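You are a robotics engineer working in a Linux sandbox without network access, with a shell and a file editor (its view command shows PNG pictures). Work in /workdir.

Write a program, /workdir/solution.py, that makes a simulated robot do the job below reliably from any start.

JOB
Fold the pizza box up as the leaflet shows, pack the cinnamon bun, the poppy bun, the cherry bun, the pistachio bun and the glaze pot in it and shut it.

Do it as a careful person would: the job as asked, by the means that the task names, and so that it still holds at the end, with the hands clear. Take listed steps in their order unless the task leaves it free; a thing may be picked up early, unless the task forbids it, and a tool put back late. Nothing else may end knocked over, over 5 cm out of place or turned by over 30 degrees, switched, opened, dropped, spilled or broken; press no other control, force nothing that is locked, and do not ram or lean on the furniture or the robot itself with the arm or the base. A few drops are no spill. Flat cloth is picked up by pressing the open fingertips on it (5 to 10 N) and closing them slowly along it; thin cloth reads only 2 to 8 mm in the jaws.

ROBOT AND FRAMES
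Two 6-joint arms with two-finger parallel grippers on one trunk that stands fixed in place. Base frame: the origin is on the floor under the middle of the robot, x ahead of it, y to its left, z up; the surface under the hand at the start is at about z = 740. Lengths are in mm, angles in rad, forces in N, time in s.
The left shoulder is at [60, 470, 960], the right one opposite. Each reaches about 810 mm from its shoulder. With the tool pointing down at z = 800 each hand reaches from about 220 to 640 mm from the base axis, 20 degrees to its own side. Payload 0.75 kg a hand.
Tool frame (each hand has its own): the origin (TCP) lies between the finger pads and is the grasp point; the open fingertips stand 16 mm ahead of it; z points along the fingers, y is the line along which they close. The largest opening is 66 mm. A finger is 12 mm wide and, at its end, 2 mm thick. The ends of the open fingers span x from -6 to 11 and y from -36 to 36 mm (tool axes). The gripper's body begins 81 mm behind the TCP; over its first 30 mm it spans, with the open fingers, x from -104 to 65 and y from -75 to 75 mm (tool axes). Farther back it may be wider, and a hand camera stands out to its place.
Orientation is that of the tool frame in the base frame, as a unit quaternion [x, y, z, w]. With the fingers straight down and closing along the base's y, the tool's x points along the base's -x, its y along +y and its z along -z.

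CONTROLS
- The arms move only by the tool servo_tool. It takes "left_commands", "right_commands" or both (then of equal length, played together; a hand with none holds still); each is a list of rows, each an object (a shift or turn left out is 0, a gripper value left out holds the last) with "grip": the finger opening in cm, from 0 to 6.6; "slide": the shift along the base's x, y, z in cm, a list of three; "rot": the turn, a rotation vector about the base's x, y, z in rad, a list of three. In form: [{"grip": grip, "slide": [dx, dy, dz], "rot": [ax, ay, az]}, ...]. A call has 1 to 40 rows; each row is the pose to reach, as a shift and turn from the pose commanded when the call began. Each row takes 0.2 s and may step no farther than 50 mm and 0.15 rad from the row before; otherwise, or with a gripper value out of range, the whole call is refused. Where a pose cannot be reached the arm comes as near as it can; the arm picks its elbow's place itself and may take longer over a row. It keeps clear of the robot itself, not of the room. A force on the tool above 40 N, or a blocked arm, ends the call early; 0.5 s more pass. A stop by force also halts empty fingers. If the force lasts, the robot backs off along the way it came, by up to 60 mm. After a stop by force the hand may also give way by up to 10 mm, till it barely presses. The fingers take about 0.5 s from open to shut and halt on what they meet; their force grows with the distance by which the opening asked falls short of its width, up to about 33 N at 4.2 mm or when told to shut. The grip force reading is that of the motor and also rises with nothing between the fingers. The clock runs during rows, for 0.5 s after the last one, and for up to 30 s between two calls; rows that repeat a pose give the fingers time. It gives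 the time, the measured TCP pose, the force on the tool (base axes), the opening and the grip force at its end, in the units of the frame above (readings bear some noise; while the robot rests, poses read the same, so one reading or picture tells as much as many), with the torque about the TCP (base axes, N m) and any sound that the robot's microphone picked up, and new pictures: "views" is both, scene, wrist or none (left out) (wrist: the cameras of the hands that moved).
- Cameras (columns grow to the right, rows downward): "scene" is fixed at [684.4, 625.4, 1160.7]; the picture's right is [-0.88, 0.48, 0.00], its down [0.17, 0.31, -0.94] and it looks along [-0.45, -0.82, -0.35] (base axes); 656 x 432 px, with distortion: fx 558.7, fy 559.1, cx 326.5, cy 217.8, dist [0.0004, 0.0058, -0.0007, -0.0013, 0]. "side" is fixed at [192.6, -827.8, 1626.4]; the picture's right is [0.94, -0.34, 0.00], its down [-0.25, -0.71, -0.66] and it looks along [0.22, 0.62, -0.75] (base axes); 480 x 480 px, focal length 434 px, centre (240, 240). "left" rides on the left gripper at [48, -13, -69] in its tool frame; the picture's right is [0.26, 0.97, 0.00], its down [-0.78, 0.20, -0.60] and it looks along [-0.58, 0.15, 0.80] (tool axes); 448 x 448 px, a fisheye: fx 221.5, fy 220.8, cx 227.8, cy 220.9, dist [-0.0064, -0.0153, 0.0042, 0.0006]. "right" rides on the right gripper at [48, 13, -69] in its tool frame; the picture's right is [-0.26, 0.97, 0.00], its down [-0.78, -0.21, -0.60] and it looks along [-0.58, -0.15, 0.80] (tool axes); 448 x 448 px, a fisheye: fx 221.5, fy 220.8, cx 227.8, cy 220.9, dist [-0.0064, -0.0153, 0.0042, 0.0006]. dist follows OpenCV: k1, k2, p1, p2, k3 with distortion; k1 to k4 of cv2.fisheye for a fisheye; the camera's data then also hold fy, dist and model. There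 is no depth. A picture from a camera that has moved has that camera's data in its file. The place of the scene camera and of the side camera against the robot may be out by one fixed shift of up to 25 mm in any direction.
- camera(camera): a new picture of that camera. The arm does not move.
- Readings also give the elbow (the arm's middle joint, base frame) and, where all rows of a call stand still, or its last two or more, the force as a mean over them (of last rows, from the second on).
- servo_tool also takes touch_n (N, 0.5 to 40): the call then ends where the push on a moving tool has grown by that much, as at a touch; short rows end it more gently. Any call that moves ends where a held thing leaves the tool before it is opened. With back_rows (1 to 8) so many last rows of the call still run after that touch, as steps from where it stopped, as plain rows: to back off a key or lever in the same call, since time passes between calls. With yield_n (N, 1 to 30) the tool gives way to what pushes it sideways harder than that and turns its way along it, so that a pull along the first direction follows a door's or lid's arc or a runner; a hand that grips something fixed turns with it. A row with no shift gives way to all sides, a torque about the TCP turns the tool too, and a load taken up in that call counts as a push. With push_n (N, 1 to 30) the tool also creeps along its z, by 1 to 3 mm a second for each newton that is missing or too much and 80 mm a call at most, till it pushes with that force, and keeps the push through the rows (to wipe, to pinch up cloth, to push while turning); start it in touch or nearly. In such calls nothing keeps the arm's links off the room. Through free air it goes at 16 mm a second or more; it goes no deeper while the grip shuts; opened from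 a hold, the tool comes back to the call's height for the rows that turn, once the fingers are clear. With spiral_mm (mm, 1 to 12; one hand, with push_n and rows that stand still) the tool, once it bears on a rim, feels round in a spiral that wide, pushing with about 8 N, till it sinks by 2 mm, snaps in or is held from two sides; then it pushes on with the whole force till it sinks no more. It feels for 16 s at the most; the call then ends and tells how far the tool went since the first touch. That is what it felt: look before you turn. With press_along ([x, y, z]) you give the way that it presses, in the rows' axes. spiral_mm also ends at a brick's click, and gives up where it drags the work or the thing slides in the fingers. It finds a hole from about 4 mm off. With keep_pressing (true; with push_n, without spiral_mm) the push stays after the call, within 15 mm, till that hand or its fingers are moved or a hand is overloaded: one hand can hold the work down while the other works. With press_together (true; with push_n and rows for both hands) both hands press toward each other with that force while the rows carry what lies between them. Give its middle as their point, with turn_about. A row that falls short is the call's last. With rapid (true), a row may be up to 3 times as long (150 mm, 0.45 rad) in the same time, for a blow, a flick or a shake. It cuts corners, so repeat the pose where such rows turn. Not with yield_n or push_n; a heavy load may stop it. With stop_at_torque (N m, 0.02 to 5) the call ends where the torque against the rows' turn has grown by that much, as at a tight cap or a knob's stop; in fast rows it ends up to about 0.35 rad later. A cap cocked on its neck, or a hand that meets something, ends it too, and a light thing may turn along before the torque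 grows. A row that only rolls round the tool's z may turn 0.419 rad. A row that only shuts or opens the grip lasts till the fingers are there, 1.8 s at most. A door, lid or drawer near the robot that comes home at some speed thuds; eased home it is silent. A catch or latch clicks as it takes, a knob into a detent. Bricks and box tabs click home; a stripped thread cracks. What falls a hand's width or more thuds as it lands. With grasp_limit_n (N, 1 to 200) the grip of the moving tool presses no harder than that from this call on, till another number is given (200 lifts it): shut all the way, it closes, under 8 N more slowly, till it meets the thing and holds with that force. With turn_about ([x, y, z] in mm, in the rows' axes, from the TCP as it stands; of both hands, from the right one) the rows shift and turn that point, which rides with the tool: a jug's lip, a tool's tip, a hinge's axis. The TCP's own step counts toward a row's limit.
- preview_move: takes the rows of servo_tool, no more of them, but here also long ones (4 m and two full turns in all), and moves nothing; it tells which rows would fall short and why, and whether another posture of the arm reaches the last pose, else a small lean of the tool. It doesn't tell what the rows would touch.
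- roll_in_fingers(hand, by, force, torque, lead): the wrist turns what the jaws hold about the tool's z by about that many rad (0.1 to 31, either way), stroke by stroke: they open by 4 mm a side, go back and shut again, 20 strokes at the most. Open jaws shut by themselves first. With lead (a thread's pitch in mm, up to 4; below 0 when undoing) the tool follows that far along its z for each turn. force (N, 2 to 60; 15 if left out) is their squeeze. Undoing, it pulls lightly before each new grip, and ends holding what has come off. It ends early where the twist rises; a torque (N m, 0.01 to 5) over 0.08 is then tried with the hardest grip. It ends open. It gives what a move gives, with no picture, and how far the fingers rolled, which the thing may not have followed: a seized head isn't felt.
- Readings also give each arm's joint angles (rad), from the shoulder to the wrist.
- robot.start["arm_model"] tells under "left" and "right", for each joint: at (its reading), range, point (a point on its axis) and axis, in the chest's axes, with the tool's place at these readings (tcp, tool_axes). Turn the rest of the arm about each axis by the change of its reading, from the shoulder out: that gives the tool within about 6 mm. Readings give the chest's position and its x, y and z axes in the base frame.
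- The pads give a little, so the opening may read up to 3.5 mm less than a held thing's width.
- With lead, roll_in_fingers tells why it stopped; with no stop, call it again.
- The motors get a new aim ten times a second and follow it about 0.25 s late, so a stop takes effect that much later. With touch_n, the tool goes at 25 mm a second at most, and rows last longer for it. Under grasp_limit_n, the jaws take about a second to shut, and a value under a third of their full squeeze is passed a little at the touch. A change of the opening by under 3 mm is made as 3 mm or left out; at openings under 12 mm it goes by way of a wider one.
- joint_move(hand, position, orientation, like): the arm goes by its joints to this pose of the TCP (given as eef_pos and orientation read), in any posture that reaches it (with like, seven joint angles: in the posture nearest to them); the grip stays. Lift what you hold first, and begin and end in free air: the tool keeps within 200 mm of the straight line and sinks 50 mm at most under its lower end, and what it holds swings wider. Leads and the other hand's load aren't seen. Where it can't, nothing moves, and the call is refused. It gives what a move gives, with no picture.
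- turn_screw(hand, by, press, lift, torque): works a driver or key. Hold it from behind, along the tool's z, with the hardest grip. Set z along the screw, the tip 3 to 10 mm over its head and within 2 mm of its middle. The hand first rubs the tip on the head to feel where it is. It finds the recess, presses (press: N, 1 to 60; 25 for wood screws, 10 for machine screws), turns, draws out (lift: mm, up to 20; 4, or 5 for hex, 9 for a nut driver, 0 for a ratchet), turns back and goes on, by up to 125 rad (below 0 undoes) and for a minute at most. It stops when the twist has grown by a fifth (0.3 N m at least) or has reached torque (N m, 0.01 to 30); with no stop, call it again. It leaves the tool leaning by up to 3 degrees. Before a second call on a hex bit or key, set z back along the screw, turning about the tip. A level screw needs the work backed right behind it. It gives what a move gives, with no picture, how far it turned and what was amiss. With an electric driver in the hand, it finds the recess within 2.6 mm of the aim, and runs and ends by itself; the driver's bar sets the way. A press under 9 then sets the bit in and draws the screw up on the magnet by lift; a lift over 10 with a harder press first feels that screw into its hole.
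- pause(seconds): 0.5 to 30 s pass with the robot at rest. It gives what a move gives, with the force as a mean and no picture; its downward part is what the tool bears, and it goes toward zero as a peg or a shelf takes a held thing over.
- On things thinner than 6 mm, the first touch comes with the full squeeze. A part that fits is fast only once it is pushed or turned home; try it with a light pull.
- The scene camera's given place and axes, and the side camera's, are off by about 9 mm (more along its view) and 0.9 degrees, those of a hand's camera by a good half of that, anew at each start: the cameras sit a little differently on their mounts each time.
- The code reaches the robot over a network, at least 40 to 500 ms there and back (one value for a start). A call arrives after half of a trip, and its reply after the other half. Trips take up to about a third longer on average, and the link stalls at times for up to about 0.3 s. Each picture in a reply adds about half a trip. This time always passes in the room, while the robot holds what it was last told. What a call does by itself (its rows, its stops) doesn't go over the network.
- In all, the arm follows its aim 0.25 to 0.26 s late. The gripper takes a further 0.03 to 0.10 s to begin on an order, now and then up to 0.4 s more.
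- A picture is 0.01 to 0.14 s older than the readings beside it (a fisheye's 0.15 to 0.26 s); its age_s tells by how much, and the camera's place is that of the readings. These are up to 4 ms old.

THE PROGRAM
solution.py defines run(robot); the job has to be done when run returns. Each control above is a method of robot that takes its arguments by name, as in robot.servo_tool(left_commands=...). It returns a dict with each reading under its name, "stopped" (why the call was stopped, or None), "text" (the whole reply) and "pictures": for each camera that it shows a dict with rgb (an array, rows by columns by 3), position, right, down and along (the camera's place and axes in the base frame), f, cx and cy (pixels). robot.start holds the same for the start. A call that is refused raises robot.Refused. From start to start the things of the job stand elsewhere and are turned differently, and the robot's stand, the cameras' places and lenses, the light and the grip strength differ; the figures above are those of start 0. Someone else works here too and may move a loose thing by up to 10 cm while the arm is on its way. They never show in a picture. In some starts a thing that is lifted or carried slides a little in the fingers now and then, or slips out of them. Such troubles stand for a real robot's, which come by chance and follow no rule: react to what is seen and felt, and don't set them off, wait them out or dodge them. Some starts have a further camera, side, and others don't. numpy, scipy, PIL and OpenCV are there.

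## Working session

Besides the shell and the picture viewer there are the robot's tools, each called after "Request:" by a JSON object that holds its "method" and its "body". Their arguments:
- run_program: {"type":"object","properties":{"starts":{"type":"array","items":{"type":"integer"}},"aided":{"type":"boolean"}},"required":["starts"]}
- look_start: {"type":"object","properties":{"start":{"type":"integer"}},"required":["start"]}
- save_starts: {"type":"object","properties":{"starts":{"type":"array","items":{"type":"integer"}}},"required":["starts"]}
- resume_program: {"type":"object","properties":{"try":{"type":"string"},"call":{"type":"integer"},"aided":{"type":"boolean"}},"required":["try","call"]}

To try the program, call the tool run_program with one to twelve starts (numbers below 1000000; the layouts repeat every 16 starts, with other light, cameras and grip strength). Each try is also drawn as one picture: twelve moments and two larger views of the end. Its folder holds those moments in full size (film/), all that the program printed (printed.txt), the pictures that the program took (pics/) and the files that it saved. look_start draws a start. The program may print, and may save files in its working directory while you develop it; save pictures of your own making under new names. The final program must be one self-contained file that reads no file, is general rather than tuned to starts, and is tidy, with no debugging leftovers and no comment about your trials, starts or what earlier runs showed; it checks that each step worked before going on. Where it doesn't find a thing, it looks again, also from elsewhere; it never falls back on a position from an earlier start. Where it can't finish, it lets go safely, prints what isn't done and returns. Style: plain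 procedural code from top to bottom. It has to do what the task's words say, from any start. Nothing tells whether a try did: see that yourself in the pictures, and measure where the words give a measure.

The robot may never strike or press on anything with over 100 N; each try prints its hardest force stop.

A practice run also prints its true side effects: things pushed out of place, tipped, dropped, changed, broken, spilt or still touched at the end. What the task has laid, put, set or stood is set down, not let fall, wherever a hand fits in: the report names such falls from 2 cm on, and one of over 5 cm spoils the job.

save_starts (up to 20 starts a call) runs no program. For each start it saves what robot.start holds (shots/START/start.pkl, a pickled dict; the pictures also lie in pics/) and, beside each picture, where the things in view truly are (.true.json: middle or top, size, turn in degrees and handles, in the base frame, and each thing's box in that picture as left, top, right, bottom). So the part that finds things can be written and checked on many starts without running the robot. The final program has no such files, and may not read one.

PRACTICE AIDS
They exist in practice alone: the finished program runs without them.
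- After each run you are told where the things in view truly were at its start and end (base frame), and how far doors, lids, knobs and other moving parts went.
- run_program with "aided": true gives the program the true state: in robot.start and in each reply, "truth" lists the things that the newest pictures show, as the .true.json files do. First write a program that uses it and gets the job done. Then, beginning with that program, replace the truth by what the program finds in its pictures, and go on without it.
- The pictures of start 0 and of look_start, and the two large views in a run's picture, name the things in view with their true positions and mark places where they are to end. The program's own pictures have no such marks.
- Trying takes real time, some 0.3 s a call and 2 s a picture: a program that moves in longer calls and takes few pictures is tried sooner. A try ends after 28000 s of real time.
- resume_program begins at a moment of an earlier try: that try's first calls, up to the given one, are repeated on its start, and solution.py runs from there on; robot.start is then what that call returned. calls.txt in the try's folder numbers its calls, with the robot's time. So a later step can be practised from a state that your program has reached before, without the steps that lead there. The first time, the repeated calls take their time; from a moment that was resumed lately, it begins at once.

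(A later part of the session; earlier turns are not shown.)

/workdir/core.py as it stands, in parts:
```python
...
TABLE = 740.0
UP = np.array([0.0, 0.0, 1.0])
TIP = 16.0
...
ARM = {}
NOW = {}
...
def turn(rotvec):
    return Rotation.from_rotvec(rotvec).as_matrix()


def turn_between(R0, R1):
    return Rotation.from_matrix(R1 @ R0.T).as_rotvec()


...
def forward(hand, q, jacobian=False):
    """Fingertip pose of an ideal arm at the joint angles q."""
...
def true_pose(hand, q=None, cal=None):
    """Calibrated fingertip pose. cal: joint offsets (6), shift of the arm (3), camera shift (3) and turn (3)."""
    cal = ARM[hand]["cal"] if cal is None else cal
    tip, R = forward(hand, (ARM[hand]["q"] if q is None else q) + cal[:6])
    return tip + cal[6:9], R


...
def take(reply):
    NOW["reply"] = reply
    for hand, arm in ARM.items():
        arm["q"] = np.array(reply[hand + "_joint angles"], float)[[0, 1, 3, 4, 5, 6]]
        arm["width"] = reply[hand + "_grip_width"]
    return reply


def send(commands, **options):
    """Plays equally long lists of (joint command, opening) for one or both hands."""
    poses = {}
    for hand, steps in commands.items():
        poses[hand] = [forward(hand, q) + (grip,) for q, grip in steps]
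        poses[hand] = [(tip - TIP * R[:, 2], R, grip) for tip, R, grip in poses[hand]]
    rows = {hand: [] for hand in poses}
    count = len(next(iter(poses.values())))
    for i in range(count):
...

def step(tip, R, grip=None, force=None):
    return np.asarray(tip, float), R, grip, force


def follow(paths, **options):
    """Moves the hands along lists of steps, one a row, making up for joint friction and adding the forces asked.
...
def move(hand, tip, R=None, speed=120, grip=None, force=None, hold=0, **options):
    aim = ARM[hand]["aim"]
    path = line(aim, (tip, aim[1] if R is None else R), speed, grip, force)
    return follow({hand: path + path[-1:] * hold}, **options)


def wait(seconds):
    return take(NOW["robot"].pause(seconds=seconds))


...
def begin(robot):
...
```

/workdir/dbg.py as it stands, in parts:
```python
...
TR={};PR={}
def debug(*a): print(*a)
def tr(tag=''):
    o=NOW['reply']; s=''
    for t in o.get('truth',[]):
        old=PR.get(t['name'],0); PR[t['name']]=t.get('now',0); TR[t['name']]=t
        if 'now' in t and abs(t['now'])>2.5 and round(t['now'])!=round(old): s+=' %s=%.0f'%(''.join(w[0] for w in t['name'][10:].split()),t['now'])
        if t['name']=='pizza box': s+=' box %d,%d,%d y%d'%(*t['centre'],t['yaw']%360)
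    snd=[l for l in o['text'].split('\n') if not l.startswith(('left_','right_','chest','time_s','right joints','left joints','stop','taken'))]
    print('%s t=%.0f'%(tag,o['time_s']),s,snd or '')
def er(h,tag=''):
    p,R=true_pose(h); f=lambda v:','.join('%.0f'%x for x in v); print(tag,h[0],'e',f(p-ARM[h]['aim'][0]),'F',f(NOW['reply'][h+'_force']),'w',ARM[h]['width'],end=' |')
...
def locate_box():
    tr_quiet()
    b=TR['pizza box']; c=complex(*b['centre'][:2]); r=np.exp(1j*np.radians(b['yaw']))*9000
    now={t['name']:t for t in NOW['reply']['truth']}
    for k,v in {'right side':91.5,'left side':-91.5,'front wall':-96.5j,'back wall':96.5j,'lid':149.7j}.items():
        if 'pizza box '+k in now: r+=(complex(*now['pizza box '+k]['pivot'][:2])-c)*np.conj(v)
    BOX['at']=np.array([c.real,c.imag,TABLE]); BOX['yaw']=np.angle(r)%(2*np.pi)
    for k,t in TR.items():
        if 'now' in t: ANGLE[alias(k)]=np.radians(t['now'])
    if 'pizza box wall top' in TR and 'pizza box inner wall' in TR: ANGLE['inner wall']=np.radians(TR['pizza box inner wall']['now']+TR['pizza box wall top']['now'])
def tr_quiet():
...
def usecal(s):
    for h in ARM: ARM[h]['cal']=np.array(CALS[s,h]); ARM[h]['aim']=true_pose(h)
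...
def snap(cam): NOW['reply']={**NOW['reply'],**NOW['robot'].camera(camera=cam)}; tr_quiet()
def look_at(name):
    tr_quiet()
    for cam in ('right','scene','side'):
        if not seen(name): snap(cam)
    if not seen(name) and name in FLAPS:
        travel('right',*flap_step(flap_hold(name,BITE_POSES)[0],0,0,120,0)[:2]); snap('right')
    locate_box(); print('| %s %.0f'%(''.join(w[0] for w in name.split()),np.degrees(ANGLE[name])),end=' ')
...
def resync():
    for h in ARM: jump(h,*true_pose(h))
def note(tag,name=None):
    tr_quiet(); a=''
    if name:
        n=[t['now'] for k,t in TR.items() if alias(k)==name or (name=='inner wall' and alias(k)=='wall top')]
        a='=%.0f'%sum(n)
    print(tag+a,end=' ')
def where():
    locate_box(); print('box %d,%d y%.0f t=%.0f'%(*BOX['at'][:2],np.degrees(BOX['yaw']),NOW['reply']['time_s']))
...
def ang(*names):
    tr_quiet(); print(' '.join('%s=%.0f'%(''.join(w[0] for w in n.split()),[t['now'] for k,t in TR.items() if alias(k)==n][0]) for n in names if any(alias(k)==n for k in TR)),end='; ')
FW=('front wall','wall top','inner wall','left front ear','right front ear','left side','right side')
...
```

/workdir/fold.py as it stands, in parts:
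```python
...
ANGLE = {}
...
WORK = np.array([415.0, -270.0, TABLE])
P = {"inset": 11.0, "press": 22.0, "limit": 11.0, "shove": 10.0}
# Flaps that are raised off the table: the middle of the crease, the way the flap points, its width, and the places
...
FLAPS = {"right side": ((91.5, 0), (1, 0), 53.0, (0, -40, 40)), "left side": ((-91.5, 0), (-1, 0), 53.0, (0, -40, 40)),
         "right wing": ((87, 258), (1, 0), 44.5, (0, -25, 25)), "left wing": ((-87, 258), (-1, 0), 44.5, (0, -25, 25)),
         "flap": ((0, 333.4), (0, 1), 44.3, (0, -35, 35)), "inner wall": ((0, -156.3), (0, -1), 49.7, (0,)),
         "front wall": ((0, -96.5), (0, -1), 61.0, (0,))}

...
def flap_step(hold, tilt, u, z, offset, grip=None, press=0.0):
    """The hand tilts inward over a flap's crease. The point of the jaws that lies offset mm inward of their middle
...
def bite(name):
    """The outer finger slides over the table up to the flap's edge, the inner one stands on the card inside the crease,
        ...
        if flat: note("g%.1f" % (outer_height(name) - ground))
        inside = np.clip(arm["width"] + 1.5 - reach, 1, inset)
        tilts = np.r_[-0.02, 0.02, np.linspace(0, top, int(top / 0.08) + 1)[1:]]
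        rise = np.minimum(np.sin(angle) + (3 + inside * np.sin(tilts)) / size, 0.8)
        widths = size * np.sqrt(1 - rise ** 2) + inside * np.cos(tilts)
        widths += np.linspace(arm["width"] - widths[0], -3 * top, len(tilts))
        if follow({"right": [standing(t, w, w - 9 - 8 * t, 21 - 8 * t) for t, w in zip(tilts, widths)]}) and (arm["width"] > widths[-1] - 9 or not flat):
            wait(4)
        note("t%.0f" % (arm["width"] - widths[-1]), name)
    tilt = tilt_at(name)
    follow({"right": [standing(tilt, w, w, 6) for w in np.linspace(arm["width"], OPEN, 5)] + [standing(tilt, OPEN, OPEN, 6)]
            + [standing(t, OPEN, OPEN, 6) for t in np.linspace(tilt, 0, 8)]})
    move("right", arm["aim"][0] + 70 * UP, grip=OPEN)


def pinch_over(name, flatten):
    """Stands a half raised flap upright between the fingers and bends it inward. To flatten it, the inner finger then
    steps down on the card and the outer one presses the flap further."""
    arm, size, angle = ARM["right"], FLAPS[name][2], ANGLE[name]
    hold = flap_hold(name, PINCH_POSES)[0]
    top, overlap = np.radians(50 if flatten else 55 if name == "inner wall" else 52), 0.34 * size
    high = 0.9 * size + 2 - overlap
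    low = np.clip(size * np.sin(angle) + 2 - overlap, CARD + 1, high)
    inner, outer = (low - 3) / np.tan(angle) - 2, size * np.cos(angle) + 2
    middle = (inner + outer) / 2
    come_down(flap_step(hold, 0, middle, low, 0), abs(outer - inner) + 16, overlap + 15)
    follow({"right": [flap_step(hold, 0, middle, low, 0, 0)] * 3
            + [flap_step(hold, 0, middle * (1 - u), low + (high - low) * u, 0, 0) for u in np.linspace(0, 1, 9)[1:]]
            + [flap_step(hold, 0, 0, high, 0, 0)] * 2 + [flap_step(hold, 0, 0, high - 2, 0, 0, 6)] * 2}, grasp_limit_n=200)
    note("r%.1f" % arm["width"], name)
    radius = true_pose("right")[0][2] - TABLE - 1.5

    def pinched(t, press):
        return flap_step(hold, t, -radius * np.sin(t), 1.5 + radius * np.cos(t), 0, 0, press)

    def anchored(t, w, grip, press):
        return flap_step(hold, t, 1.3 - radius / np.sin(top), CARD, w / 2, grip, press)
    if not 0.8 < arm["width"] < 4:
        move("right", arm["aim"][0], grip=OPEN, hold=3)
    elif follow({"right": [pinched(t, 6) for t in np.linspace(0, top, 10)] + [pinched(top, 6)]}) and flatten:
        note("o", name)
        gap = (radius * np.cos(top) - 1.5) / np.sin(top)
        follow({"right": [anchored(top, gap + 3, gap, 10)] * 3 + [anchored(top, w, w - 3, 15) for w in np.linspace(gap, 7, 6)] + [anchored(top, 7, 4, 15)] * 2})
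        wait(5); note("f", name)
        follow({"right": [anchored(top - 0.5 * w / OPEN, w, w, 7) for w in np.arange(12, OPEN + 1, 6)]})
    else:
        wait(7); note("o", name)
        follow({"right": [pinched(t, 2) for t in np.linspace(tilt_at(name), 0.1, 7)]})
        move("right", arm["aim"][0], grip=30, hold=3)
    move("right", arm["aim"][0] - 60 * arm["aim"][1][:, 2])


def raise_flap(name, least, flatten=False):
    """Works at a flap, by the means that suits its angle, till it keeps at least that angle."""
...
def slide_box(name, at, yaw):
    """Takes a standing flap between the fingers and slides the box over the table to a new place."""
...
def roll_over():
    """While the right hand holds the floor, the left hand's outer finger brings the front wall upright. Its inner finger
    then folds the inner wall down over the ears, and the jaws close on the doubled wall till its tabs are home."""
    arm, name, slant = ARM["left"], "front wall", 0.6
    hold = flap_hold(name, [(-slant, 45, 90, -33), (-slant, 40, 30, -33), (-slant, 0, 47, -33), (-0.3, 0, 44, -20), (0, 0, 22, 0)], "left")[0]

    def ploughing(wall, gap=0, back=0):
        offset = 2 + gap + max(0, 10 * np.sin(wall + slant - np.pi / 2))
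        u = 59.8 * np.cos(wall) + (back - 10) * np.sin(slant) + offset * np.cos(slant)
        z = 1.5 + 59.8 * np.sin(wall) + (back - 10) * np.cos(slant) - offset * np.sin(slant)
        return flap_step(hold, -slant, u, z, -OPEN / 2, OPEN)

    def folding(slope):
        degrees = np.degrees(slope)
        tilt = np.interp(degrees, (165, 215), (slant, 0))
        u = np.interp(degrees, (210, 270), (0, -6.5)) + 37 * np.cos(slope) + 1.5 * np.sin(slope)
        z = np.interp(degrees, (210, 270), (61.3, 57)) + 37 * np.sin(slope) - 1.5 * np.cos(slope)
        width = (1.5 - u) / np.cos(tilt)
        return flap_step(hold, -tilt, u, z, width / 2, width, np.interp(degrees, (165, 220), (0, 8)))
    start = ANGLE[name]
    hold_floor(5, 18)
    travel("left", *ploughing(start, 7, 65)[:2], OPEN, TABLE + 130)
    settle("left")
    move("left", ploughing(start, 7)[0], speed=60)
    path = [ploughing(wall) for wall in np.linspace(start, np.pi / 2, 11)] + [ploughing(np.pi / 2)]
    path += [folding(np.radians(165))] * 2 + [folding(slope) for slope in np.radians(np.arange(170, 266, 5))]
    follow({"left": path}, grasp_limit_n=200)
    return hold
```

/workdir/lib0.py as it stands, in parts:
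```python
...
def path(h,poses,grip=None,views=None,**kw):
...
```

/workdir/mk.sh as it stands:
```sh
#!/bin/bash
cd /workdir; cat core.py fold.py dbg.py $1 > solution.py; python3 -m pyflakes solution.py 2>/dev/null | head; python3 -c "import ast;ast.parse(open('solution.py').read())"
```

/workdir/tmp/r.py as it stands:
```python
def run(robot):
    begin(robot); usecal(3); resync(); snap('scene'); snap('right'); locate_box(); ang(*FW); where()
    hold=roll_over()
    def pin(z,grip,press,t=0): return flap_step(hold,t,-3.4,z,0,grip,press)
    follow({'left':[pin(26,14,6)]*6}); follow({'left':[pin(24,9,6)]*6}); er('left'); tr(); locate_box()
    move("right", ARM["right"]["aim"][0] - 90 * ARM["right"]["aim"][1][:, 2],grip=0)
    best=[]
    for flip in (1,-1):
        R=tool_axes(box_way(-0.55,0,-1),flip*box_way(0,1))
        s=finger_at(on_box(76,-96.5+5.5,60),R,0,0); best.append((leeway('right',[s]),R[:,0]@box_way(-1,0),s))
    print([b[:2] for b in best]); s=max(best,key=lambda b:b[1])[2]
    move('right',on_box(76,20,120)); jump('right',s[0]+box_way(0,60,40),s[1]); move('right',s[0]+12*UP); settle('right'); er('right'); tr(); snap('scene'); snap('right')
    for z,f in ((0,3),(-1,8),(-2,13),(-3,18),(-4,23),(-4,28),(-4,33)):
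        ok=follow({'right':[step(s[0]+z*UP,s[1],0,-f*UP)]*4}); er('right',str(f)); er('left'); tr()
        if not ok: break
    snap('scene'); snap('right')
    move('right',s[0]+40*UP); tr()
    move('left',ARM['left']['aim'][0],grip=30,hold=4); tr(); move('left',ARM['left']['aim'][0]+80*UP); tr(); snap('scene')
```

```bash
cd /workdir && python3 - <<'E'
s=open('core.py').read()
a=s.index('def send('); b=s.index('def step(')
new='''def in_rows(poses):
    """Puts poses in between wherever a step from one to the next is too long for a row."""
    rows = {hand: [] for hand in poses}
    for i in range(len(next(iter(poses.values())))):
        ends = {hand: (poses[hand][i - 1] if i else ARM[hand]["sent"], poses[hand][i]) for hand in poses}
        parts = 1 + int(max(max(np.linalg.norm(b[0] - a[0]) / 48, np.linalg.norm(turn_between(a[1], b[1])) / 0.145) for a, b in ends.values()))
        for hand, (a, b) in ends.items():
            rows[hand] += [(a[0] + (b[0] - a[0]) * u, turn(turn_between(a[1], b[1]) * u) @ a[1], b[2]) for u in np.arange(1, parts + 1) / parts]
    return rows


def send(commands, carrying=False, **options):
    """Plays equally long lists of (joint command, opening) for one or both hands and tells whether they ran to the end.
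    Card that yields in the jaws reads as a lost hold, which counts only while something is carried."""
    rows = {hand: [forward(hand, q) + (grip,) for q, grip in steps] for hand, steps in commands.items()}
    rows = {hand: [(tip - TIP * R[:, 2], R, grip) for tip, R, grip in poses] for hand, poses in rows.items()}
    while all(rows.values()):
        rows, call, done = in_rows(rows), dict(options), 40
        for hand, poses in rows.items():
            p0, R0 = ARM[hand]["sent"]
            call[hand + "_commands"] = [{"slide": ((p - p0) / 10).tolist(), "rot": turn_between(R0, R).tolist(), "grip": grip / 10}
                                        for p, R, grip in poses[:40]]
            ARM[hand]["sent"] = poses[:40][-1][:2]
        reply = take(NOW["robot"].servo_tool(**call))
        short = [hand for hand in rows if reply["stopped"] or hand + " hand out of reach" in reply["text"]]
        for hand in short:
            ARM[hand]["sent"] = np.array(reply[hand + "_eef_pos"], float), Rotation.from_quat(reply[hand + "_orientation"]).as_matrix()
        yielded = re.search(r"stopped in row (\\d+).*held thing left", reply["text"])
        if yielded and not carrying:
            debug("~", end="")
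            done = min(int(yielded.group(1)), len(next(iter(rows.values()))) - 1)
        elif short:
            debug("SHORT", [l[:110] for l in reply["text"].split("\\n") if "out of reach" in l or "stopped" in l])
            for hand in short:
                ARM[hand]["aim"], ARM[hand]["trim"] = true_pose(hand), np.zeros(6)
            return False
        rows = {hand: poses[done:] for hand, poses in rows.items()}
    return True


'''
open('core.py','w').write('import re\n'+s[:a]+new+s[b:])
s=open('dbg.py').read().replace('def debug(*a): print(*a)','def debug(*a,**k): print(*a,**k)')
open('dbg.py','w').write(s)
s=open('tmp/r.py').read()
s=s.replace("follow({'left':[pin(24,9,6)]*6})","follow({'left':[pin(24,10,6)]*6})").replace("ok=follow({'right':[step(s[0]+z*UP,s[1],0,-f*UP)]*4})","ok=follow({'right':[step(s[0]+z*UP,s[1],0,-f*UP)]*4,'left':[pin(24+z,11,6)]})")
open('tmp/r.py','w').write(s)
E
./mk.sh tmp/r.py
```

```text
(no output)
```

Request:
{"method": "resume_program", "body": {"try": "041_start3", "call": 280, "aided": true}}

```text
start 3: the program ran to its end; ended at 724 s after 43 calls; force stops 0; side effects: none; picture: runs/044_start3/film.png
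truly, at the start (base frame, mm): pizza box middle [392.0, -210.0, 741.0], turned -167.0 degrees; cinnamon bun middle [327.0, 106.0, 762.0]; pizza box inside top [392.0, -212.0, 743.0], turned -167.0 degrees; poppy bun middle [328.0, 196.0, 762.0]; cherry bun middle [418.0, 105.0, 762.0]; pistachio bun middle [418.0, 195.0, 762.0]; glaze pot middle [507.0, 105.0, 764.0], turned -90.0 degrees; dark serving board middle [418.0, 150.0, 745.0], turned -90.0 degrees; pizza box right side middle [277.0, -237.0, 741.0], turned to 0.0 degrees (shut 90.0, open 0.0); pizza box right front ear middle [249.0, -118.0, 741.0], turned to -0.0 degrees (shut 90.0, open 0.0); pizza box inner wall middle [350.0, -33.0, 741.0], turned to 0.0 degrees (shut 90.0, open 0.0); pizza box front wall middle [364.0, -90.0, 741.0], turned to -0.0 degrees (shut 90.0, open 0.0); pizza box wall top middle [357.0, -61.0, 741.0], turned to -0.0 degrees (shut 90.0, open 0.0); pizza box right back ear middle [305.0, -357.0, 741.0], turned to 0.0 degrees (shut 90.0, open 0.0); pizza box left front ear middle [479.0, -64.0, 741.0], turned to -0.0 degrees (shut 90.0, open 0.0); pizza box left side middle [507.0, -183.0, 741.0], turned to 0.0 degrees (shut 90.0, open 0.0)
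truly, at the end (base frame, mm): pizza box middle [406.0, -73.0, 741.0], turned 177.0 degrees; cinnamon bun middle [327.0, 106.0, 762.0]; pizza box inside top [406.0, -74.0, 743.0], turned 177.0 degrees; poppy bun middle [328.0, 196.0, 762.0]; cherry bun middle [418.0, 105.0, 762.0]; pistachio bun middle [418.0, 195.0, 762.0]; glaze pot middle [507.0, 105.0, 764.0], turned -90.0 degrees; pizza box inner wall middle [411.0, 32.0, 796.0], turned to 83.7 degrees (shut 90.0, open 0.0); pizza box right front ear middle [346.0, 26.0, 771.0], turned to 85.8 degrees (shut 90.0, open 0.0); pizza box wall top middle [412.0, 57.0, 787.0], turned to 31.1 degrees (shut 90.0, open 0.0); pizza box right side middle [312.0, -68.0, 768.0], turned to 84.5 degrees (shut 90.0, open 0.0); pizza box front wall middle [411.0, 40.0, 762.0], turned to 51.8 degrees (shut 90.0, open 0.0); pizza box left front ear middle [474.0, 20.0, 769.0], turned to 85.2 degrees (shut 90.0, open 0.0); pizza box left side middle [498.0, -77.0, 768.0], turned to 87.3 degrees (shut 90.0, open 0.0); dark serving board middle [418.0, 150.0, 745.0], turned -90.0 degrees; pizza box right back ear middle [336.0, -166.0, 771.0], turned to 83.2 degrees (shut 90.0, open 0.0)
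truly, parts that move: pizza box right side turns from 90 (shut) to 0 (open) degrees: 0 at the start, 0 to 87.9 on the way, 84.5 at the end; pizza box right front ear turns from 90 (shut) to 0 (open) degrees: -0 at the start, -0 to 90.1 on the way, 85.8 at the end; pizza box inner wall turns from 90 (shut) to 0 (open) degrees: 0 at the start, 0 to 126.3 on the way, 83.7 at the end; pizza box front wall turns from 90 (shut) to 0 (open) degrees: -0 at the start, -0 to 90.5 on the way, 51.8 at the end; pizza box wall top turns from 90 (shut) to 0 (open) degrees: -0 at the start, -0 to 59.5 on the way, 31.1 at the end; pizza box right back ear turns from 90 (shut) to 0 (open) degrees: 0 at the start, 0 to 83.4 on the way, 83.2 at the end; pizza box left front ear turns from 90 (shut) to 0 (open) degrees: -0 at the start, -0 to 90 on the way, 85.2 at the end; pizza box left side turns from 90 (shut) to 0 (open) degrees: 0 at the start, 0 to 87.9 on the way, 87.3 at the end
fw=50 wt=2 iw=83 lfe=84 rfe=86 rs=82; box 400,-80 y178 t=656
 l e -0,-2,4 F -1,-2,14 w 11.8 | t=690  box 401,-79,741 y178 wt=47 iw=123 fw=90 lfe=90 rfe=90 ls=87 rs=87 lbe=84 rbe=83 
[(np.float64(0.02525404343801199), np.float64(0.8762159086766469)), (np.float64(0.38806072945096665), np.float64(-0.8762159086766469))]
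~ r e 0,1,-0 F -4,-15,1 w 0.0 | t=702  box 401,-79,743 y178 iw=121 wt=58 rs=88 ls=88 
3 r e -1,1,-1 F -0,-2,5 w 0.0 | l e -1,-0,-1 F -1,2,0 w 11.8 | t=704  box 401,-77,742 y177 iw=122 wt=51 
~8 r e -0,1,-0 F -1,-6,3 w 0.0 | l e -0,1,-2 F -3,4,0 w 10.4 | t=708  box 401,-77,742 y178 iw=121 wt=54 
13 r e 0,1,1 F 1,2,6 w 0.0 | l e -0,1,-1 F -6,6,3 w 11.8 | t=709  box 401,-76,742 y178 iw=120 
18 r e 0,2,1 F 3,9,13 w 0.0 | l e -0,1,0 F 5,-6,4 w 11.5 | t=711  box 401,-76,742 y178 iw=119 wt=56 
23 r e -0,2,1 F 5,10,15 w 0.0 | l e -0,1,1 F -6,6,3 w 11.2 | t=713  box 401,-76,742 y178 iw=118 wt=57 
28 r e -0,1,1 F 4,6,16 w 0.0 | l e 0,1,1 F -6,6,3 w 11.2 | t=714  box 401,-76,742 y178 iw=117 wt=59 
~SHORT ["right hand out of reach, approached as far as the arm can: row 1 (row 1: the arm would meet the robot's body; "]
33 r e 0,0,0 F 4,4,14 w 0.0 | l e 0,1,0 F -14,18,2 w 11.2 | t=717  box 401,-76,742 y178 iw=116 ["right hand out of reach, approached as far as the arm can: row 1 (row 1: the arm would meet the robot's body; short by 7.0 mm and 0.017 rad)"]
 t=719  box 401,-77,742 y177 iw=119 wt=56 
 t=721  box 402,-75,742 y177 iw=110 fw=89 wt=43 
 t=724  box 406,-73,741 y177 iw=84 rfe=86 wt=31 rs=84 fw=52 lfe=85 ls=87
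```

```bash
cd /workdir
grep -n " 4[34][0-9]\.[0-9] s" runs/040_start3/calls.txt; python3 - <<'E'
s=open('fold.py').read()
s=s.replace('''        return flap_step(hold, t, -radius * np.sin(t), 1.5 + radius * np.cos(t), 0, 0, press)
''','''        lift = min(1, t / 0.3) * (name == "inner wall")
        return flap_step(hold, t, -radius * np.sin(t) - 4 * lift, 1.5 + radius * np.cos(t) + 9 * lift, 0, 0, press - 2 * lift)
''').replace('''wait(7); note("o", name)''','''wait(7); note("o", name); ang(*FW[:3])''')
open('fold.py','w').write(s)
E
cat > tmp/r.py <<'E'
def run(robot):
    begin(robot); usecal(3); resync(); snap('scene'); snap('right'); locate_box(); where()
    raise_flap('inner wall',np.radians(75)); ang(*FW); where()
    for i in range(5):
        look_at('front wall')
        if ANGLE['front wall']>np.radians(35): break
        bite('front wall'); ang(*FW); where()
    slide_box('right side',np.array([400,-75,TABLE]),np.pi); ang(*FW); where()
    snap('scene')
E
./mk.sh tmp/r.py
```

```text
193:193 430.1 s servo_tool
194:194 435.9 s pause
195:195 438.4 s servo_tool
196:196 440.0 s servo_tool
197:197 440.3 s camera
198:198 440.8 s camera
199:199 441.3 s camera
200:200 442.6 s servo_tool
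201:201 444.9 s servo_tool
202:202 445.2 s camera
203:203 447.2 s servo_tool
204:204 448.4 s servo_tool
205:205 449.7 s servo_tool
```

Request:
{"method": "resume_program", "body": {"try": "040_start3", "call": 196, "aided": true}}

```text
start 3: the program ran to its end; ended at 654 s after 84 calls; force stops 0; side effects: none; picture: runs/045_start3/film.png
truly, at the start (base frame, mm): pizza box middle [392.0, -210.0, 741.0], turned -167.0 degrees; cinnamon bun middle [327.0, 106.0, 762.0]; pizza box inside top [392.0, -212.0, 743.0], turned -167.0 degrees; poppy bun middle [328.0, 196.0, 762.0]; cherry bun middle [418.0, 105.0, 762.0]; pistachio bun middle [418.0, 195.0, 762.0]; glaze pot middle [507.0, 105.0, 764.0], turned -90.0 degrees; dark serving board middle [418.0, 150.0, 745.0], turned -90.0 degrees; pizza box right side middle [277.0, -237.0, 741.0], turned to 0.0 degrees (shut 90.0, open 0.0); pizza box right front ear middle [249.0, -118.0, 741.0], turned to -0.0 degrees (shut 90.0, open 0.0); pizza box inner wall middle [350.0, -33.0, 741.0], turned to 0.0 degrees (shut 90.0, open 0.0); pizza box front wall middle [364.0, -90.0, 741.0], turned to -0.0 degrees (shut 90.0, open 0.0); pizza box wall top middle [357.0, -61.0, 741.0], turned to -0.0 degrees (shut 90.0, open 0.0); pizza box right back ear middle [305.0, -357.0, 741.0], turned to 0.0 degrees (shut 90.0, open 0.0); pizza box left front ear middle [479.0, -64.0, 741.0], turned to -0.0 degrees (shut 90.0, open 0.0); pizza box left side middle [507.0, -183.0, 741.0], turned to 0.0 degrees (shut 90.0, open 0.0)
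truly, at the end (base frame, mm): pizza box middle [400.0, -80.0, 742.0], turned 178.0 degrees; cinnamon bun middle [327.0, 106.0, 762.0]; pizza box inside top [400.0, -82.0, 743.0], turned 178.0 degrees; poppy bun middle [328.0, 196.0, 762.0]; cherry bun middle [418.0, 105.0, 762.0]; pistachio bun middle [418.0, 195.0, 762.0]; glaze pot middle [507.0, 105.0, 764.0], turned -90.0 degrees; pizza box right side middle [305.0, -76.0, 768.0], turned to 81.9 degrees (shut 90.0, open 0.0); pizza box right front ear middle [337.0, 18.0, 772.0], turned to 85.7 degrees (shut 90.0, open 0.0); pizza box right back ear middle [330.0, -174.0, 772.0], turned to 83.3 degrees (shut 90.0, open 0.0); pizza box inner wall middle [404.0, 38.0, 808.0], turned to 76.9 degrees (shut 90.0, open 0.0); pizza box front wall middle [404.0, 34.0, 762.0], turned to 50.6 degrees (shut 90.0, open 0.0); pizza box wall top middle [404.0, 53.0, 785.0], turned to 1.5 degrees (shut 90.0, open 0.0); pizza box back wall middle [395.0, -203.0, 742.0], turned to -0.1 degrees (shut 90.0, open 0.0); pizza box left front ear middle [469.0, 14.0, 771.0], turned to 84.5 degrees (shut 90.0, open 0.0); pizza box left back ear middle [462.0, -178.0, 771.0], turned to 84.0 degrees (shut 90.0, open 0.0)
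truly, parts that move: pizza box right side turns from 90 (shut) to 0 (open) degrees: 0 at the start, 0 to 90.2 on the way, 81.9 at the end; pizza box right front ear turns from 90 (shut) to 0 (open) degrees: -0 at the start, -1.2 to 145.4 on the way, 85.7 at the end; pizza box inner wall turns from 90 (shut) to 0 (open) degrees: 0 at the start, 0 to 131.2 on the way, 76.9 at the end; pizza box front wall turns from 90 (shut) to 0 (open) degrees: -0 at the start, -0.3 to 91.3 on the way, 50.6 at the end; pizza box wall top turns from 90 (shut) to 0 (open) degrees: -0 at the start, -0.1 to 9.6 on the way, 1.5 at the end; pizza box right back ear turns from 90 (shut) to 0 (open) degrees: 0 at the start, -1.2 to 143.5 on the way, 83.3 at the end; pizza box left front ear turns from 90 (shut) to 0 (open) degrees: -0 at the start, -7.1 to 143.3 on the way, 84.5 at the end; pizza box left side turns from 90 (shut) to 0 (open) degrees: 0 at the start, 0 to 91.7 on the way, 83.5 at the end
box 414,-272 y177 t=442
| iw -0 g1.3 c-4 g1.0 t-1=36 | iw 12 c-0 t-1=64 | iw 32 r2.0=90 o=141 fw=3 wt=10 iw=131; | iw 78 fw=1 wt=1 iw=77 lfe=84 rfe=85 ls=86 rs=83; box 401,-296 y176 t=545
| fw 1 g-0.2 g1.8 c-7 g-0.0 t-3=36 fw=16 wt=2 iw=77 lfe=84 rfe=85 ls=86 rs=83; box 399,-306 y176 t=583
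| fw 16 c-3 t-4=59 fw=31 wt=2 iw=78 lfe=84 rfe=85 ls=85 rs=83; box 396,-317 y176 t=613
| fw 31 c-12 t-14=91 fw=51 wt=2 iw=77 lfe=84 rfe=86 ls=84 rs=82; box 395,-332 y176 t=638
| fw 51 fw=51 wt=2 iw=77 lfe=84 rfe=86 ls=84 rs=82; box 400,-80 y178 t=654
```

```bash
cd /workdir
grep -n " 5[01][0-9]\.[0-9] s" runs/045_start3/calls.txt | head -20; python3 - <<'E'
s=open('fold.py').read()
s=s.replace('''         "front wall": ((0, -96.5), (0, -1), 61.0, (0,))}''','''         "wall top": ((0, -149.5), (0, -1), 56.0, (0,)), "front wall": ((0, -96.5), (0, -1), 59.0, (0,))}''')
s=s.replace('''        lift = min(1, t / 0.3) * (name == "inner wall")
        return flap_step(hold, t, -radius * np.sin(t) - 4 * lift, 1.5 + radius * np.cos(t) + 9 * lift, 0, 0, press - 2 * lift)
''','''        return flap_step(hold, t, -radius * np.sin(t), 1.5 + radius * np.cos(t) + 4 * (name == "wall top") * min(1, t / 0.5), 0, 0, press)
''').replace('55 if name == "inner wall" else 52','55 if name == "wall top" else 52').replace('''    note("r%.1f" % arm["width"], name)
''','''    note("r%.1f" % arm["width"], name); ang(*FW[:3])
''').replace('''        note("t%.0f" % (arm["width"] - widths[-1]), name)
''','''        note("t%.0f" % (arm["width"] - widths[-1]), name); ang(*FW[:3])
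''')
open('fold.py','w').write(s)
s=open('dbg.py').read()
s=s.replace("""ANGLE['inner wall']=np.radians(TR['pizza box inner wall']['now']+TR['pizza box wall top']['now'])""","""ANGLE['inner wall']=np.radians(TR['pizza box inner wall']['now']+TR['pizza box wall top']['now']); ANGLE['wall top']=np.radians(0.88*TR['pizza box inner wall']['now']+TR['pizza box wall top']['now'])""")
open('dbg.py','w').write(s)
E
cat > tmp/r.py <<'E'
def run(robot):
    begin(robot); usecal(3); resync(); snap('scene'); snap('right'); locate_box(); where()
    for n in ('inner wall','inner wall','wall top'):
        look_at('inner wall'); bite(n); ang(*FW[:3]); where()
    look_at('inner wall'); pinch_over('wall top',False); ang(*FW); where()
    snap('scene')
E
./mk.sh tmp/r.py
```

```text
225:225 500.3 s servo_tool
226:226 504.4 s servo_tool
227:227 509.2 s pause
228:228 512.9 s servo_tool
229:229 514.5 s servo_tool
230:230 515.7 s servo_tool
231:231 517.4 s servo_tool
232:232 519.0 s servo_tool
```

Request:
{"method": "resume_program", "body": {"try": "040_start3", "call": 196, "aided": true}}

```text
start 3: the program ran to its end; ended at 569 s after 55 calls; force stops 0; side effects: none; picture: runs/046_start3/film.png
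truly, at the start (base frame, mm): pizza box middle [392.0, -210.0, 741.0], turned -167.0 degrees; cinnamon bun middle [327.0, 106.0, 762.0]; pizza box inside top [392.0, -212.0, 743.0], turned -167.0 degrees; poppy bun middle [328.0, 196.0, 762.0]; cherry bun middle [418.0, 105.0, 762.0]; pistachio bun middle [418.0, 195.0, 762.0]; glaze pot middle [507.0, 105.0, 764.0], turned -90.0 degrees; dark serving board middle [418.0, 150.0, 745.0], turned -90.0 degrees; pizza box right side middle [277.0, -237.0, 741.0], turned to 0.0 degrees (shut 90.0, open 0.0); pizza box right front ear middle [249.0, -118.0, 741.0], turned to -0.0 degrees (shut 90.0, open 0.0); pizza box inner wall middle [350.0, -33.0, 741.0], turned to 0.0 degrees (shut 90.0, open 0.0); pizza box front wall middle [364.0, -90.0, 741.0], turned to -0.0 degrees (shut 90.0, open 0.0); pizza box wall top middle [357.0, -61.0, 741.0], turned to -0.0 degrees (shut 90.0, open 0.0); pizza box right back ear middle [305.0, -357.0, 741.0], turned to 0.0 degrees (shut 90.0, open 0.0); pizza box left front ear middle [479.0, -64.0, 741.0], turned to -0.0 degrees (shut 90.0, open 0.0); pizza box left side middle [507.0, -183.0, 741.0], turned to 0.0 degrees (shut 90.0, open 0.0)
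truly, at the end (base frame, mm): pizza box middle [403.0, -305.0, 742.0], turned 176.0 degrees; cinnamon bun middle [327.0, 106.0, 762.0]; pizza box inside top [403.0, -307.0, 743.0], turned 176.0 degrees; poppy bun middle [328.0, 196.0, 762.0]; cherry bun middle [418.0, 105.0, 762.0]; pistachio bun middle [418.0, 195.0, 762.0]; glaze pot middle [507.0, 105.0, 764.0], turned -90.0 degrees; pizza box inner wall middle [414.0, -145.0, 768.0], turned to 80.6 degrees (shut 90.0, open 0.0); pizza box wall top middle [413.0, -152.0, 742.0], turned to 1.5 degrees (shut 90.0, open 0.0); pizza box front wall middle [411.0, -182.0, 742.0], turned to -0.0 degrees (shut 90.0, open 0.0); pizza box left front ear middle [474.0, -213.0, 770.0], turned to 83.6 degrees (shut 90.0, open 0.0); pizza box right front ear middle [344.0, -205.0, 771.0], turned to 84.9 degrees (shut 90.0, open 0.0); pizza box left side middle [497.0, -311.0, 768.0], turned to 85.5 degrees (shut 90.0, open 0.0); pizza box right side middle [309.0, -299.0, 768.0], turned to 83.0 degrees (shut 90.0, open 0.0); pizza box left back ear middle [462.0, -405.0, 770.0], turned to 84.6 degrees (shut 90.0, open 0.0); pizza box right back ear middle [332.0, -397.0, 771.0], turned to 83.8 degrees (shut 90.0, open 0.0)
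truly, parts that move: pizza box right side turns from 90 (shut) to 0 (open) degrees: 0 at the start, 0 to 83 on the way, 83 at the end; pizza box right front ear turns from 90 (shut) to 0 (open) degrees: -0 at the start, -0 to 85.2 on the way, 84.9 at the end; pizza box inner wall turns from 90 (shut) to 0 (open) degrees: 0 at the start, 0 to 136.7 on the way, 80.6 at the end; pizza box front wall turns from 90 (shut) to 0 (open) degrees: -0 at the start, -0.2 to 0.1 on the way, -0 at the end; pizza box wall top turns from 90 (shut) to 0 (open) degrees: -0 at the start, -0.2 to 10.5 on the way, 1.5 at the end; pizza box right back ear turns from 90 (shut) to 0 (open) degrees: 0 at the start, 0 to 84.2 on the way, 83.8 at the end; pizza box left front ear turns from 90 (shut) to 0 (open) degrees: -0 at the start, -0 to 83.9 on the way, 83.6 at the end; pizza box left side turns from 90 (shut) to 0 (open) degrees: 0 at the start, 0 to 85.6 on the way, 85.5 at the end
box 414,-272 y177 t=442
| iw -0 g1.3 c-4 g1.0 t-1=36 fw=-0 wt=7 iw=29; fw=-0 wt=-0 iw=12; box 412,-283 y177 t=484
| iw 12 c-1 t-1=64 fw=-0 wt=5 iw=59; fw=-0 wt=-0 iw=31; box 411,-292 y177 t=512
| iw 31 c-11 t-16=10 fw=-0 wt=10 iw=104; fw=-0 wt=1 iw=59; box 409,-298 y178 t=540
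| iw 61 r2.0=4 fw=-0 wt=4 iw=86; o=8 fw=-0 wt=8 iw=137; fw=-0 wt=2 iw=81 lfe=84 rfe=85 ls=86 rs=83; box 403,-305 y176 t=568
```

```bash
cd /workdir && grep -o "wt=[0-9-]* iw=[0-9-]*\|iw=[0-9-]* wt=[0-9-]*" runs/02[0-9]_*/printed.txt runs/03[0-3]_*/printed.txt | awk -F'[=: ]' '$3>12 && $5>12 || /wt=[2-9][0-9]/' | head -30; cat > tmp/r.py <<'E'
def run(robot):
    begin(robot); usecal(3); resync(); snap('scene'); snap('right'); locate_box(); where()
    raise_flap('wall top',np.radians(70)); ang(*FW); where()
    snap('scene')
E
./mk.sh tmp/r.py
```

```text
runs/021_start0/printed.txt:iw=41 wt=18
runs/021_start0/printed.txt:iw=63 wt=18
runs/021_start0/printed.txt:iw=89 wt=49
runs/022_start0/printed.txt:iw=27 wt=31
runs/022_start0/printed.txt:iw=48 wt=30
runs/022_start0/printed.txt:iw=48 wt=31
runs/022_start0/printed.txt:iw=85 wt=54
runs/022_start0/printed.txt:iw=45 wt=26
runs/022_start0/printed.txt:iw=110 wt=46
runs/022_start0/printed.txt:iw=56 wt=26
runs/022_start0/printed.txt:iw=43 wt=14
runs/023_start0/printed.txt:iw=35 wt=27
runs/023_start0/printed.txt:iw=17 wt=13
runs/023_start0/printed.txt:iw=83 wt=24
runs/023_start0/printed.txt:iw=42 wt=13
runs/023_start0/printed.txt:iw=67 wt=24
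runs/023_start0/printed.txt:iw=100 wt=37
runs/023_start0/printed.txt:iw=54 wt=15
runs/023_start0/printed.txt:iw=130 wt=22
runs/023_start0/printed.txt:iw=67 wt=17
```

Request:
{"method": "resume_program", "body": {"try": "040_start3", "call": 196, "aided": true}}

```text
start 3: the program ran to its end; ended at 612 s after 74 calls; force stops 0; side effects: none; picture: runs/047_start3/film.png
truly, at the start (base frame, mm): pizza box middle [392.0, -210.0, 741.0], turned -167.0 degrees; cinnamon bun middle [327.0, 106.0, 762.0]; pizza box inside top [392.0, -212.0, 743.0], turned -167.0 degrees; poppy bun middle [328.0, 196.0, 762.0]; cherry bun middle [418.0, 105.0, 762.0]; pistachio bun middle [418.0, 195.0, 762.0]; glaze pot middle [507.0, 105.0, 764.0], turned -90.0 degrees; dark serving board middle [418.0, 150.0, 745.0], turned -90.0 degrees; pizza box right side middle [277.0, -237.0, 741.0], turned to 0.0 degrees (shut 90.0, open 0.0); pizza box right front ear middle [249.0, -118.0, 741.0], turned to -0.0 degrees (shut 90.0, open 0.0); pizza box inner wall middle [350.0, -33.0, 741.0], turned to 0.0 degrees (shut 90.0, open 0.0); pizza box front wall middle [364.0, -90.0, 741.0], turned to -0.0 degrees (shut 90.0, open 0.0); pizza box wall top middle [357.0, -61.0, 741.0], turned to -0.0 degrees (shut 90.0, open 0.0); pizza box right back ear middle [305.0, -357.0, 741.0], turned to 0.0 degrees (shut 90.0, open 0.0); pizza box left front ear middle [479.0, -64.0, 741.0], turned to -0.0 degrees (shut 90.0, open 0.0); pizza box left side middle [507.0, -183.0, 741.0], turned to 0.0 degrees (shut 90.0, open 0.0)
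truly, at the end (base frame, mm): pizza box middle [414.0, -298.0, 741.0], turned 178.0 degrees; cinnamon bun middle [327.0, 106.0, 762.0]; pizza box inside top [414.0, -300.0, 743.0], turned 178.0 degrees; poppy bun middle [328.0, 196.0, 762.0]; cherry bun middle [418.0, 105.0, 762.0]; pistachio bun middle [418.0, 195.0, 762.0]; glaze pot middle [507.0, 105.0, 764.0], turned -90.0 degrees; pizza box inner wall middle [419.0, -142.0, 775.0], turned to 3.7 degrees (shut 90.0, open 0.0); pizza box left front ear middle [481.0, -204.0, 770.0], turned to 84.4 degrees (shut 90.0, open 0.0); pizza box wall top middle [418.0, -148.0, 746.0], turned to 74.2 degrees (shut 90.0, open 0.0); pizza box front wall middle [418.0, -175.0, 742.0], turned to 1.0 degrees (shut 90.0, open 0.0); pizza box right front ear middle [351.0, -201.0, 772.0], turned to 85.0 degrees (shut 90.0, open 0.0); pizza box left side middle [507.0, -301.0, 768.0], turned to 85.5 degrees (shut 90.0, open 0.0); pizza box right side middle [319.0, -295.0, 768.0], turned to 82.7 degrees (shut 90.0, open 0.0); pizza box left back ear middle [475.0, -397.0, 770.0], turned to 83.8 degrees (shut 90.0, open 0.0); pizza box right back ear middle [345.0, -393.0, 771.0], turned to 83.1 degrees (shut 90.0, open 0.0)
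truly, parts that move: pizza box right side turns from 90 (shut) to 0 (open) degrees: 0 at the start, 0 to 83 on the way, 82.7 at the end; pizza box right front ear turns from 90 (shut) to 0 (open) degrees: -0 at the start, -0 to 85.2 on the way, 85 at the end; pizza box inner wall turns from 90 (shut) to 0 (open) degrees: 0 at the start, -0.6 to 14.5 on the way, 3.7 at the end; pizza box front wall turns from 90 (shut) to 0 (open) degrees: -0 at the start, -0.2 to 7 on the way, 1 at the end; pizza box wall top turns from 90 (shut) to 0 (open) degrees: -0 at the start, -0 to 125.8 on the way, 74.2 at the end; pizza box right back ear turns from 90 (shut) to 0 (open) degrees: 0 at the start, 0 to 84.2 on the way, 83.1 at the end; pizza box left front ear turns from 90 (shut) to 0 (open) degrees: -0 at the start, -0 to 85 on the way, 84.4 at the end; pizza box left side turns from 90 (shut) to 0 (open) degrees: 0 at the start, 0 to 85.6 on the way, 85.5 at the end
box 414,-272 y177 t=442
| wt -0 g0.8 c-1 g0.5 t-15=6 fw=-0 wt=6 iw=-1; | wt 6 g0.2 c-1 g0.4 t-12=10 fw=-0 wt=10 iw=1; | wt 11 | wt 11 c-2 t-4=49 fw=-0 wt=49 iw=14; | wt 26 c-3 ~t-16=95 fw=-0 wt=95 iw=12; | wt 58 r2.0=83 fw=-0 wt=83 iw=9; o=126 fw=6 wt=126 iw=12; | wt 77 fw=1 wt=74 iw=4 lfe=84 rfe=85 ls=86 rs=83; box 414,-298 y178 t=612
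```

```bash
cd /workdir
tail -3 runs/047_start3/calls.txt; python3 - <<'E'
s=open('fold.py').read()
s=s.replace('''        u = 59.8 * np.cos(wall) + (back - 10) * np.sin(slant) + offset * np.cos(slant)
        z = 1.5 + 59.8 * np.sin(wall) + (back - 10) * np.cos(slant) - offset * np.sin(slant)
''','''        u = P["top"] * np.cos(wall) + (back - 10) * np.sin(slant) + offset * np.cos(slant)
        z = 1.5 + P["top"] * np.sin(wall) + (back - 10) * np.cos(slant) - offset * np.sin(slant)
''')
s=s.replace('''        u = np.interp(degrees, (210, 270), (0, -6.5)) + 37 * np.cos(slope) + 1.5 * np.sin(slope)
        z = np.interp(degrees, (210, 270), (61.3, 57)) + 37 * np.sin(slope) - 1.5 * np.cos(slope)
''','''        lever = np.interp(degrees, (180, 270), (25, 40))
        u = -6.5 + lever * np.cos(slope) + 1.5 * np.sin(slope)
        z = 56 + lever * np.sin(slope) - 1.5 * np.cos(slope)
''')
s=s.replace('''    follow({"left": path}, grasp_limit_n=200)
''','''    for i in range(0, len(path), 4):
        ok = follow({"left": path[i:i + 4]}, grasp_limit_n=200); er("left"); tr()
        if not ok: break
''').replace('"shove": 10.0}','"top": 55.0}')
open('fold.py','w').write(s)
E
cat > tmp/r.py <<'E'
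def run(robot):
    begin(robot); usecal(3); resync(); snap('scene'); snap('right'); locate_box(); where()
    FLAPS['front wall']=((0, -96.5), (0, -1), 56.0, (0,))
    for i in range(5):
        look_at('front wall')
        if ANGLE['front wall']>np.radians(28): break
        bite('front wall'); where()
    slide_box('right side',np.array([400,-75,TABLE]),np.pi); ang(*FW); where()
    hold=roll_over()
    def pin(z,grip,press,t=0): return flap_step(hold,t,-3.4,z,0,grip,press)
    follow({'left':[pin(16,7,15)]*6}); er('left'); tr()
    move('left',ARM['left']['aim'][0],grip=30,hold=4); tr(); move('left',ARM['left']['aim'][0]+80*UP); tr(); snap('scene')
E
./mk.sh tmp/r.py
```

```text
268 610.2 s servo_tool
269 611.7 s servo_tool
270 612.0 s camera
```

Request:
{"method": "resume_program", "body": {"try": "047_start3", "call": 269, "aided": true}}

```text
start 3: the program ran to its end; ended at 730 s after 54 calls; force stops 0; side effects: bun box is still touched; picture: runs/048_start3/film.png
truly, at the start (base frame, mm): pizza box middle [392.0, -210.0, 741.0], turned -167.0 degrees; cinnamon bun middle [327.0, 106.0, 762.0]; pizza box inside top [392.0, -212.0, 743.0], turned -167.0 degrees; poppy bun middle [328.0, 196.0, 762.0]; cherry bun middle [418.0, 105.0, 762.0]; pistachio bun middle [418.0, 195.0, 762.0]; glaze pot middle [507.0, 105.0, 764.0], turned -90.0 degrees; dark serving board middle [418.0, 150.0, 745.0], turned -90.0 degrees; pizza box right side middle [277.0, -237.0, 741.0], turned to 0.0 degrees (shut 90.0, open 0.0); pizza box right front ear middle [249.0, -118.0, 741.0], turned to -0.0 degrees (shut 90.0, open 0.0); pizza box inner wall middle [350.0, -33.0, 741.0], turned to 0.0 degrees (shut 90.0, open 0.0); pizza box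 front wall middle [364.0, -90.0, 741.0], turned to -0.0 degrees (shut 90.0, open 0.0); pizza box wall top middle [357.0, -61.0, 741.0], turned to -0.0 degrees (shut 90.0, open 0.0); pizza box right back ear middle [305.0, -357.0, 741.0], turned to 0.0 degrees (shut 90.0, open 0.0); pizza box left front ear middle [479.0, -64.0, 741.0], turned to -0.0 degrees (shut 90.0, open 0.0); pizza box left side middle [507.0, -183.0, 741.0], turned to 0.0 degrees (shut 90.0, open 0.0)
truly, at the end (base frame, mm): pizza box middle [401.0, -77.0, 741.0], turned 178.0 degrees; cinnamon bun middle [327.0, 106.0, 762.0]; pizza box inside top [401.0, -78.0, 743.0], turned 178.0 degrees; poppy bun middle [328.0, 196.0, 762.0]; cherry bun middle [418.0, 104.0, 762.0]; pistachio bun middle [418.0, 195.0, 762.0]; glaze pot middle [507.0, 105.0, 764.0], turned -90.0 degrees; pizza box inner wall middle [404.0, 25.0, 797.0], turned to 34.1 degrees (shut 90.0, open 0.0); pizza box wall top middle [405.0, 51.0, 786.0], turned to 75.3 degrees (shut 90.0, open 0.0); pizza box front wall middle [404.0, 37.0, 762.0], turned to 51.2 degrees (shut 90.0, open 0.0); pizza box left side middle [494.0, -79.0, 768.0], turned to 87.3 degrees (shut 90.0, open 0.0); pizza box right side middle [307.0, -74.0, 768.0], turned to 84.4 degrees (shut 90.0, open 0.0); pizza box left front ear middle [467.0, 17.0, 769.0], turned to 85.1 degrees (shut 90.0, open 0.0); pizza box right front ear middle [339.0, 20.0, 771.0], turned to 85.8 degrees (shut 90.0, open 0.0); pizza box left back ear middle [462.0, -175.0, 769.0], turned to 83.5 degrees (shut 90.0, open 0.0); pizza box right back ear middle [333.0, -172.0, 771.0], turned to 82.8 degrees (shut 90.0, open 0.0)
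truly, parts that move: pizza box right side turns from 90 (shut) to 0 (open) degrees: 0 at the start, 0 to 91.5 on the way, 84.4 at the end; pizza box right front ear turns from 90 (shut) to 0 (open) degrees: -0 at the start, -0 to 98.7 on the way, 85.8 at the end; pizza box inner wall turns from 90 (shut) to 0 (open) degrees: 0 at the start, -0.6 to 64.6 on the way, 34.1 at the end; pizza box front wall turns from 90 (shut) to 0 (open) degrees: -0 at the start, -0.2 to 89.8 on the way, 51.2 at the end; pizza box wall top turns from 90 (shut) to 0 (open) degrees: -0 at the start, -0 to 125.8 on the way, 75.3 at the end; pizza box right back ear turns from 90 (shut) to 0 (open) degrees: 0 at the start, 0 to 84.2 on the way, 82.8 at the end; pizza box left front ear turns from 90 (shut) to 0 (open) degrees: -0 at the start, -0 to 93.7 on the way, 85.1 at the end; pizza box left side turns from 90 (shut) to 0 (open) degrees: 0 at the start, 0 to 90.1 on the way, 87.3 at the end
box 414,-298 y178 t=614
| fw 1 g-0.0 g1.2 c-3 g0.1 t-12=26 fw=26 wt=110 iw=4; box 412,-314 y178 t=644
| fw 13 c-5 t-7=57 fw=57 wt=75 iw=4; box 411,-328 y178 t=677
| fw 30 fw=30 wt=75 iw=4 lfe=84 rfe=85 ls=85 rs=83; box 400,-78 y179 t=693
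 l e 1,4,-5 F 0,2,-8 w 66.1 | t=708  box 401,-77,741 y178 iw=4 wt=75 fw=42 lfe=84 rfe=85 ls=85 rs=83 lbe=84 rbe=83 
 l e 2,5,-4 F -10,12,2 w 66.1 | t=710  box 401,-77,741 y178 fw=65 lfe=86 
 l e 1,5,-2 F -8,12,4 w 66.1 | t=712  box 401,-77,741 y178 wt=71 fw=84 lfe=89 rfe=95 ls=84 rs=82 
 l e 1,2,-1 F -7,10,4 w 38.1 | t=714  box 401,-77,741 y178 wt=77 iw=6 fw=87 lfe=93 rfe=99 ls=86 rs=85 
 l e 1,3,-2 F -8,11,5 w 35.0 | t=716  box 401,-77,741 y178 wt=93 iw=8 fw=88 lfe=94 ls=90 rs=91 
 l e 2,2,4 F -11,16,11 w 34.7 | t=717  box 401,-77,741 y178 wt=94 iw=14 lfe=90 rfe=97 rs=92 
 l e 1,1,-5 F 0,-0,6 w 28.0 | t=720  box 401,-77,741 y178 wt=98 iw=47 fw=90 rfe=91 rs=91 
 l e 1,-0,0 F 11,-14,6 w 21.0 | t=722  box 401,-77,741 y178 iw=61 rfe=90 
 l e 0,-3,3 F 11,-16,7 w 19.6 | t=724  box 401,-77,741 y178 iw=64 fw=89 wt=96 
 l e 0,-5,4 F 9,-14,14 w 19.6 | t=726  box 401,-77,741 y178 iw=65 
 t=728  box 401,-77,741 y178 iw=57 wt=97 
 t=729  box 401,-77,741 y178 iw=34 wt=75 fw=51 ls=87 rs=84 lfe=85 rfe=86
```

```bash
cd /workdir
grep -n " 69[0-4]\.[0-9] s" runs/048_start3/calls.txt; python3 - <<'E'
s=open('fold.py').read()
s=s.replace('''; er("left"); tr()
        if not ok: break''','''
        if not ok: break''').replace("np.arange(170, 266, 5)","np.arange(170, 246, 5)")
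open('fold.py','w').write(s)
E
cat > tmp/r.py <<'E'
def run(robot):
    begin(robot); usecal(3); resync(); snap('scene'); snap('right'); locate_box(); where()
    hold=roll_over(); er('left'); tr()
    def pin(z,w,grip,press,t=0): return flap_step(hold,t,1.5,z,-w/2,grip,press)
    follow({'left':[pin(z,29,29,0) for z in (16,13,10,7,7,7)]}); er('left'); tr()
    for i,w in enumerate((25,21,18,15,12,9)):
        follow({'left':[pin(7+i*.6,w,w-4,0)]*4}); er('left'); print(NOW['reply']['left_gripper_force'],end=' '); tr()
    follow({'left':[pin(7,9,0,12)]*6}); er('left'); tr()
    move('left',ARM['left']['aim'][0],grip=30,hold=4); tr(); move('left',ARM['left']['aim'][0]+80*UP); tr(); snap('scene')
E
./mk.sh tmp/r.py
```

```text
301:301 691.3 s servo_tool
302:302 692.7 s servo_tool
303:303 693.9 s servo_tool
```

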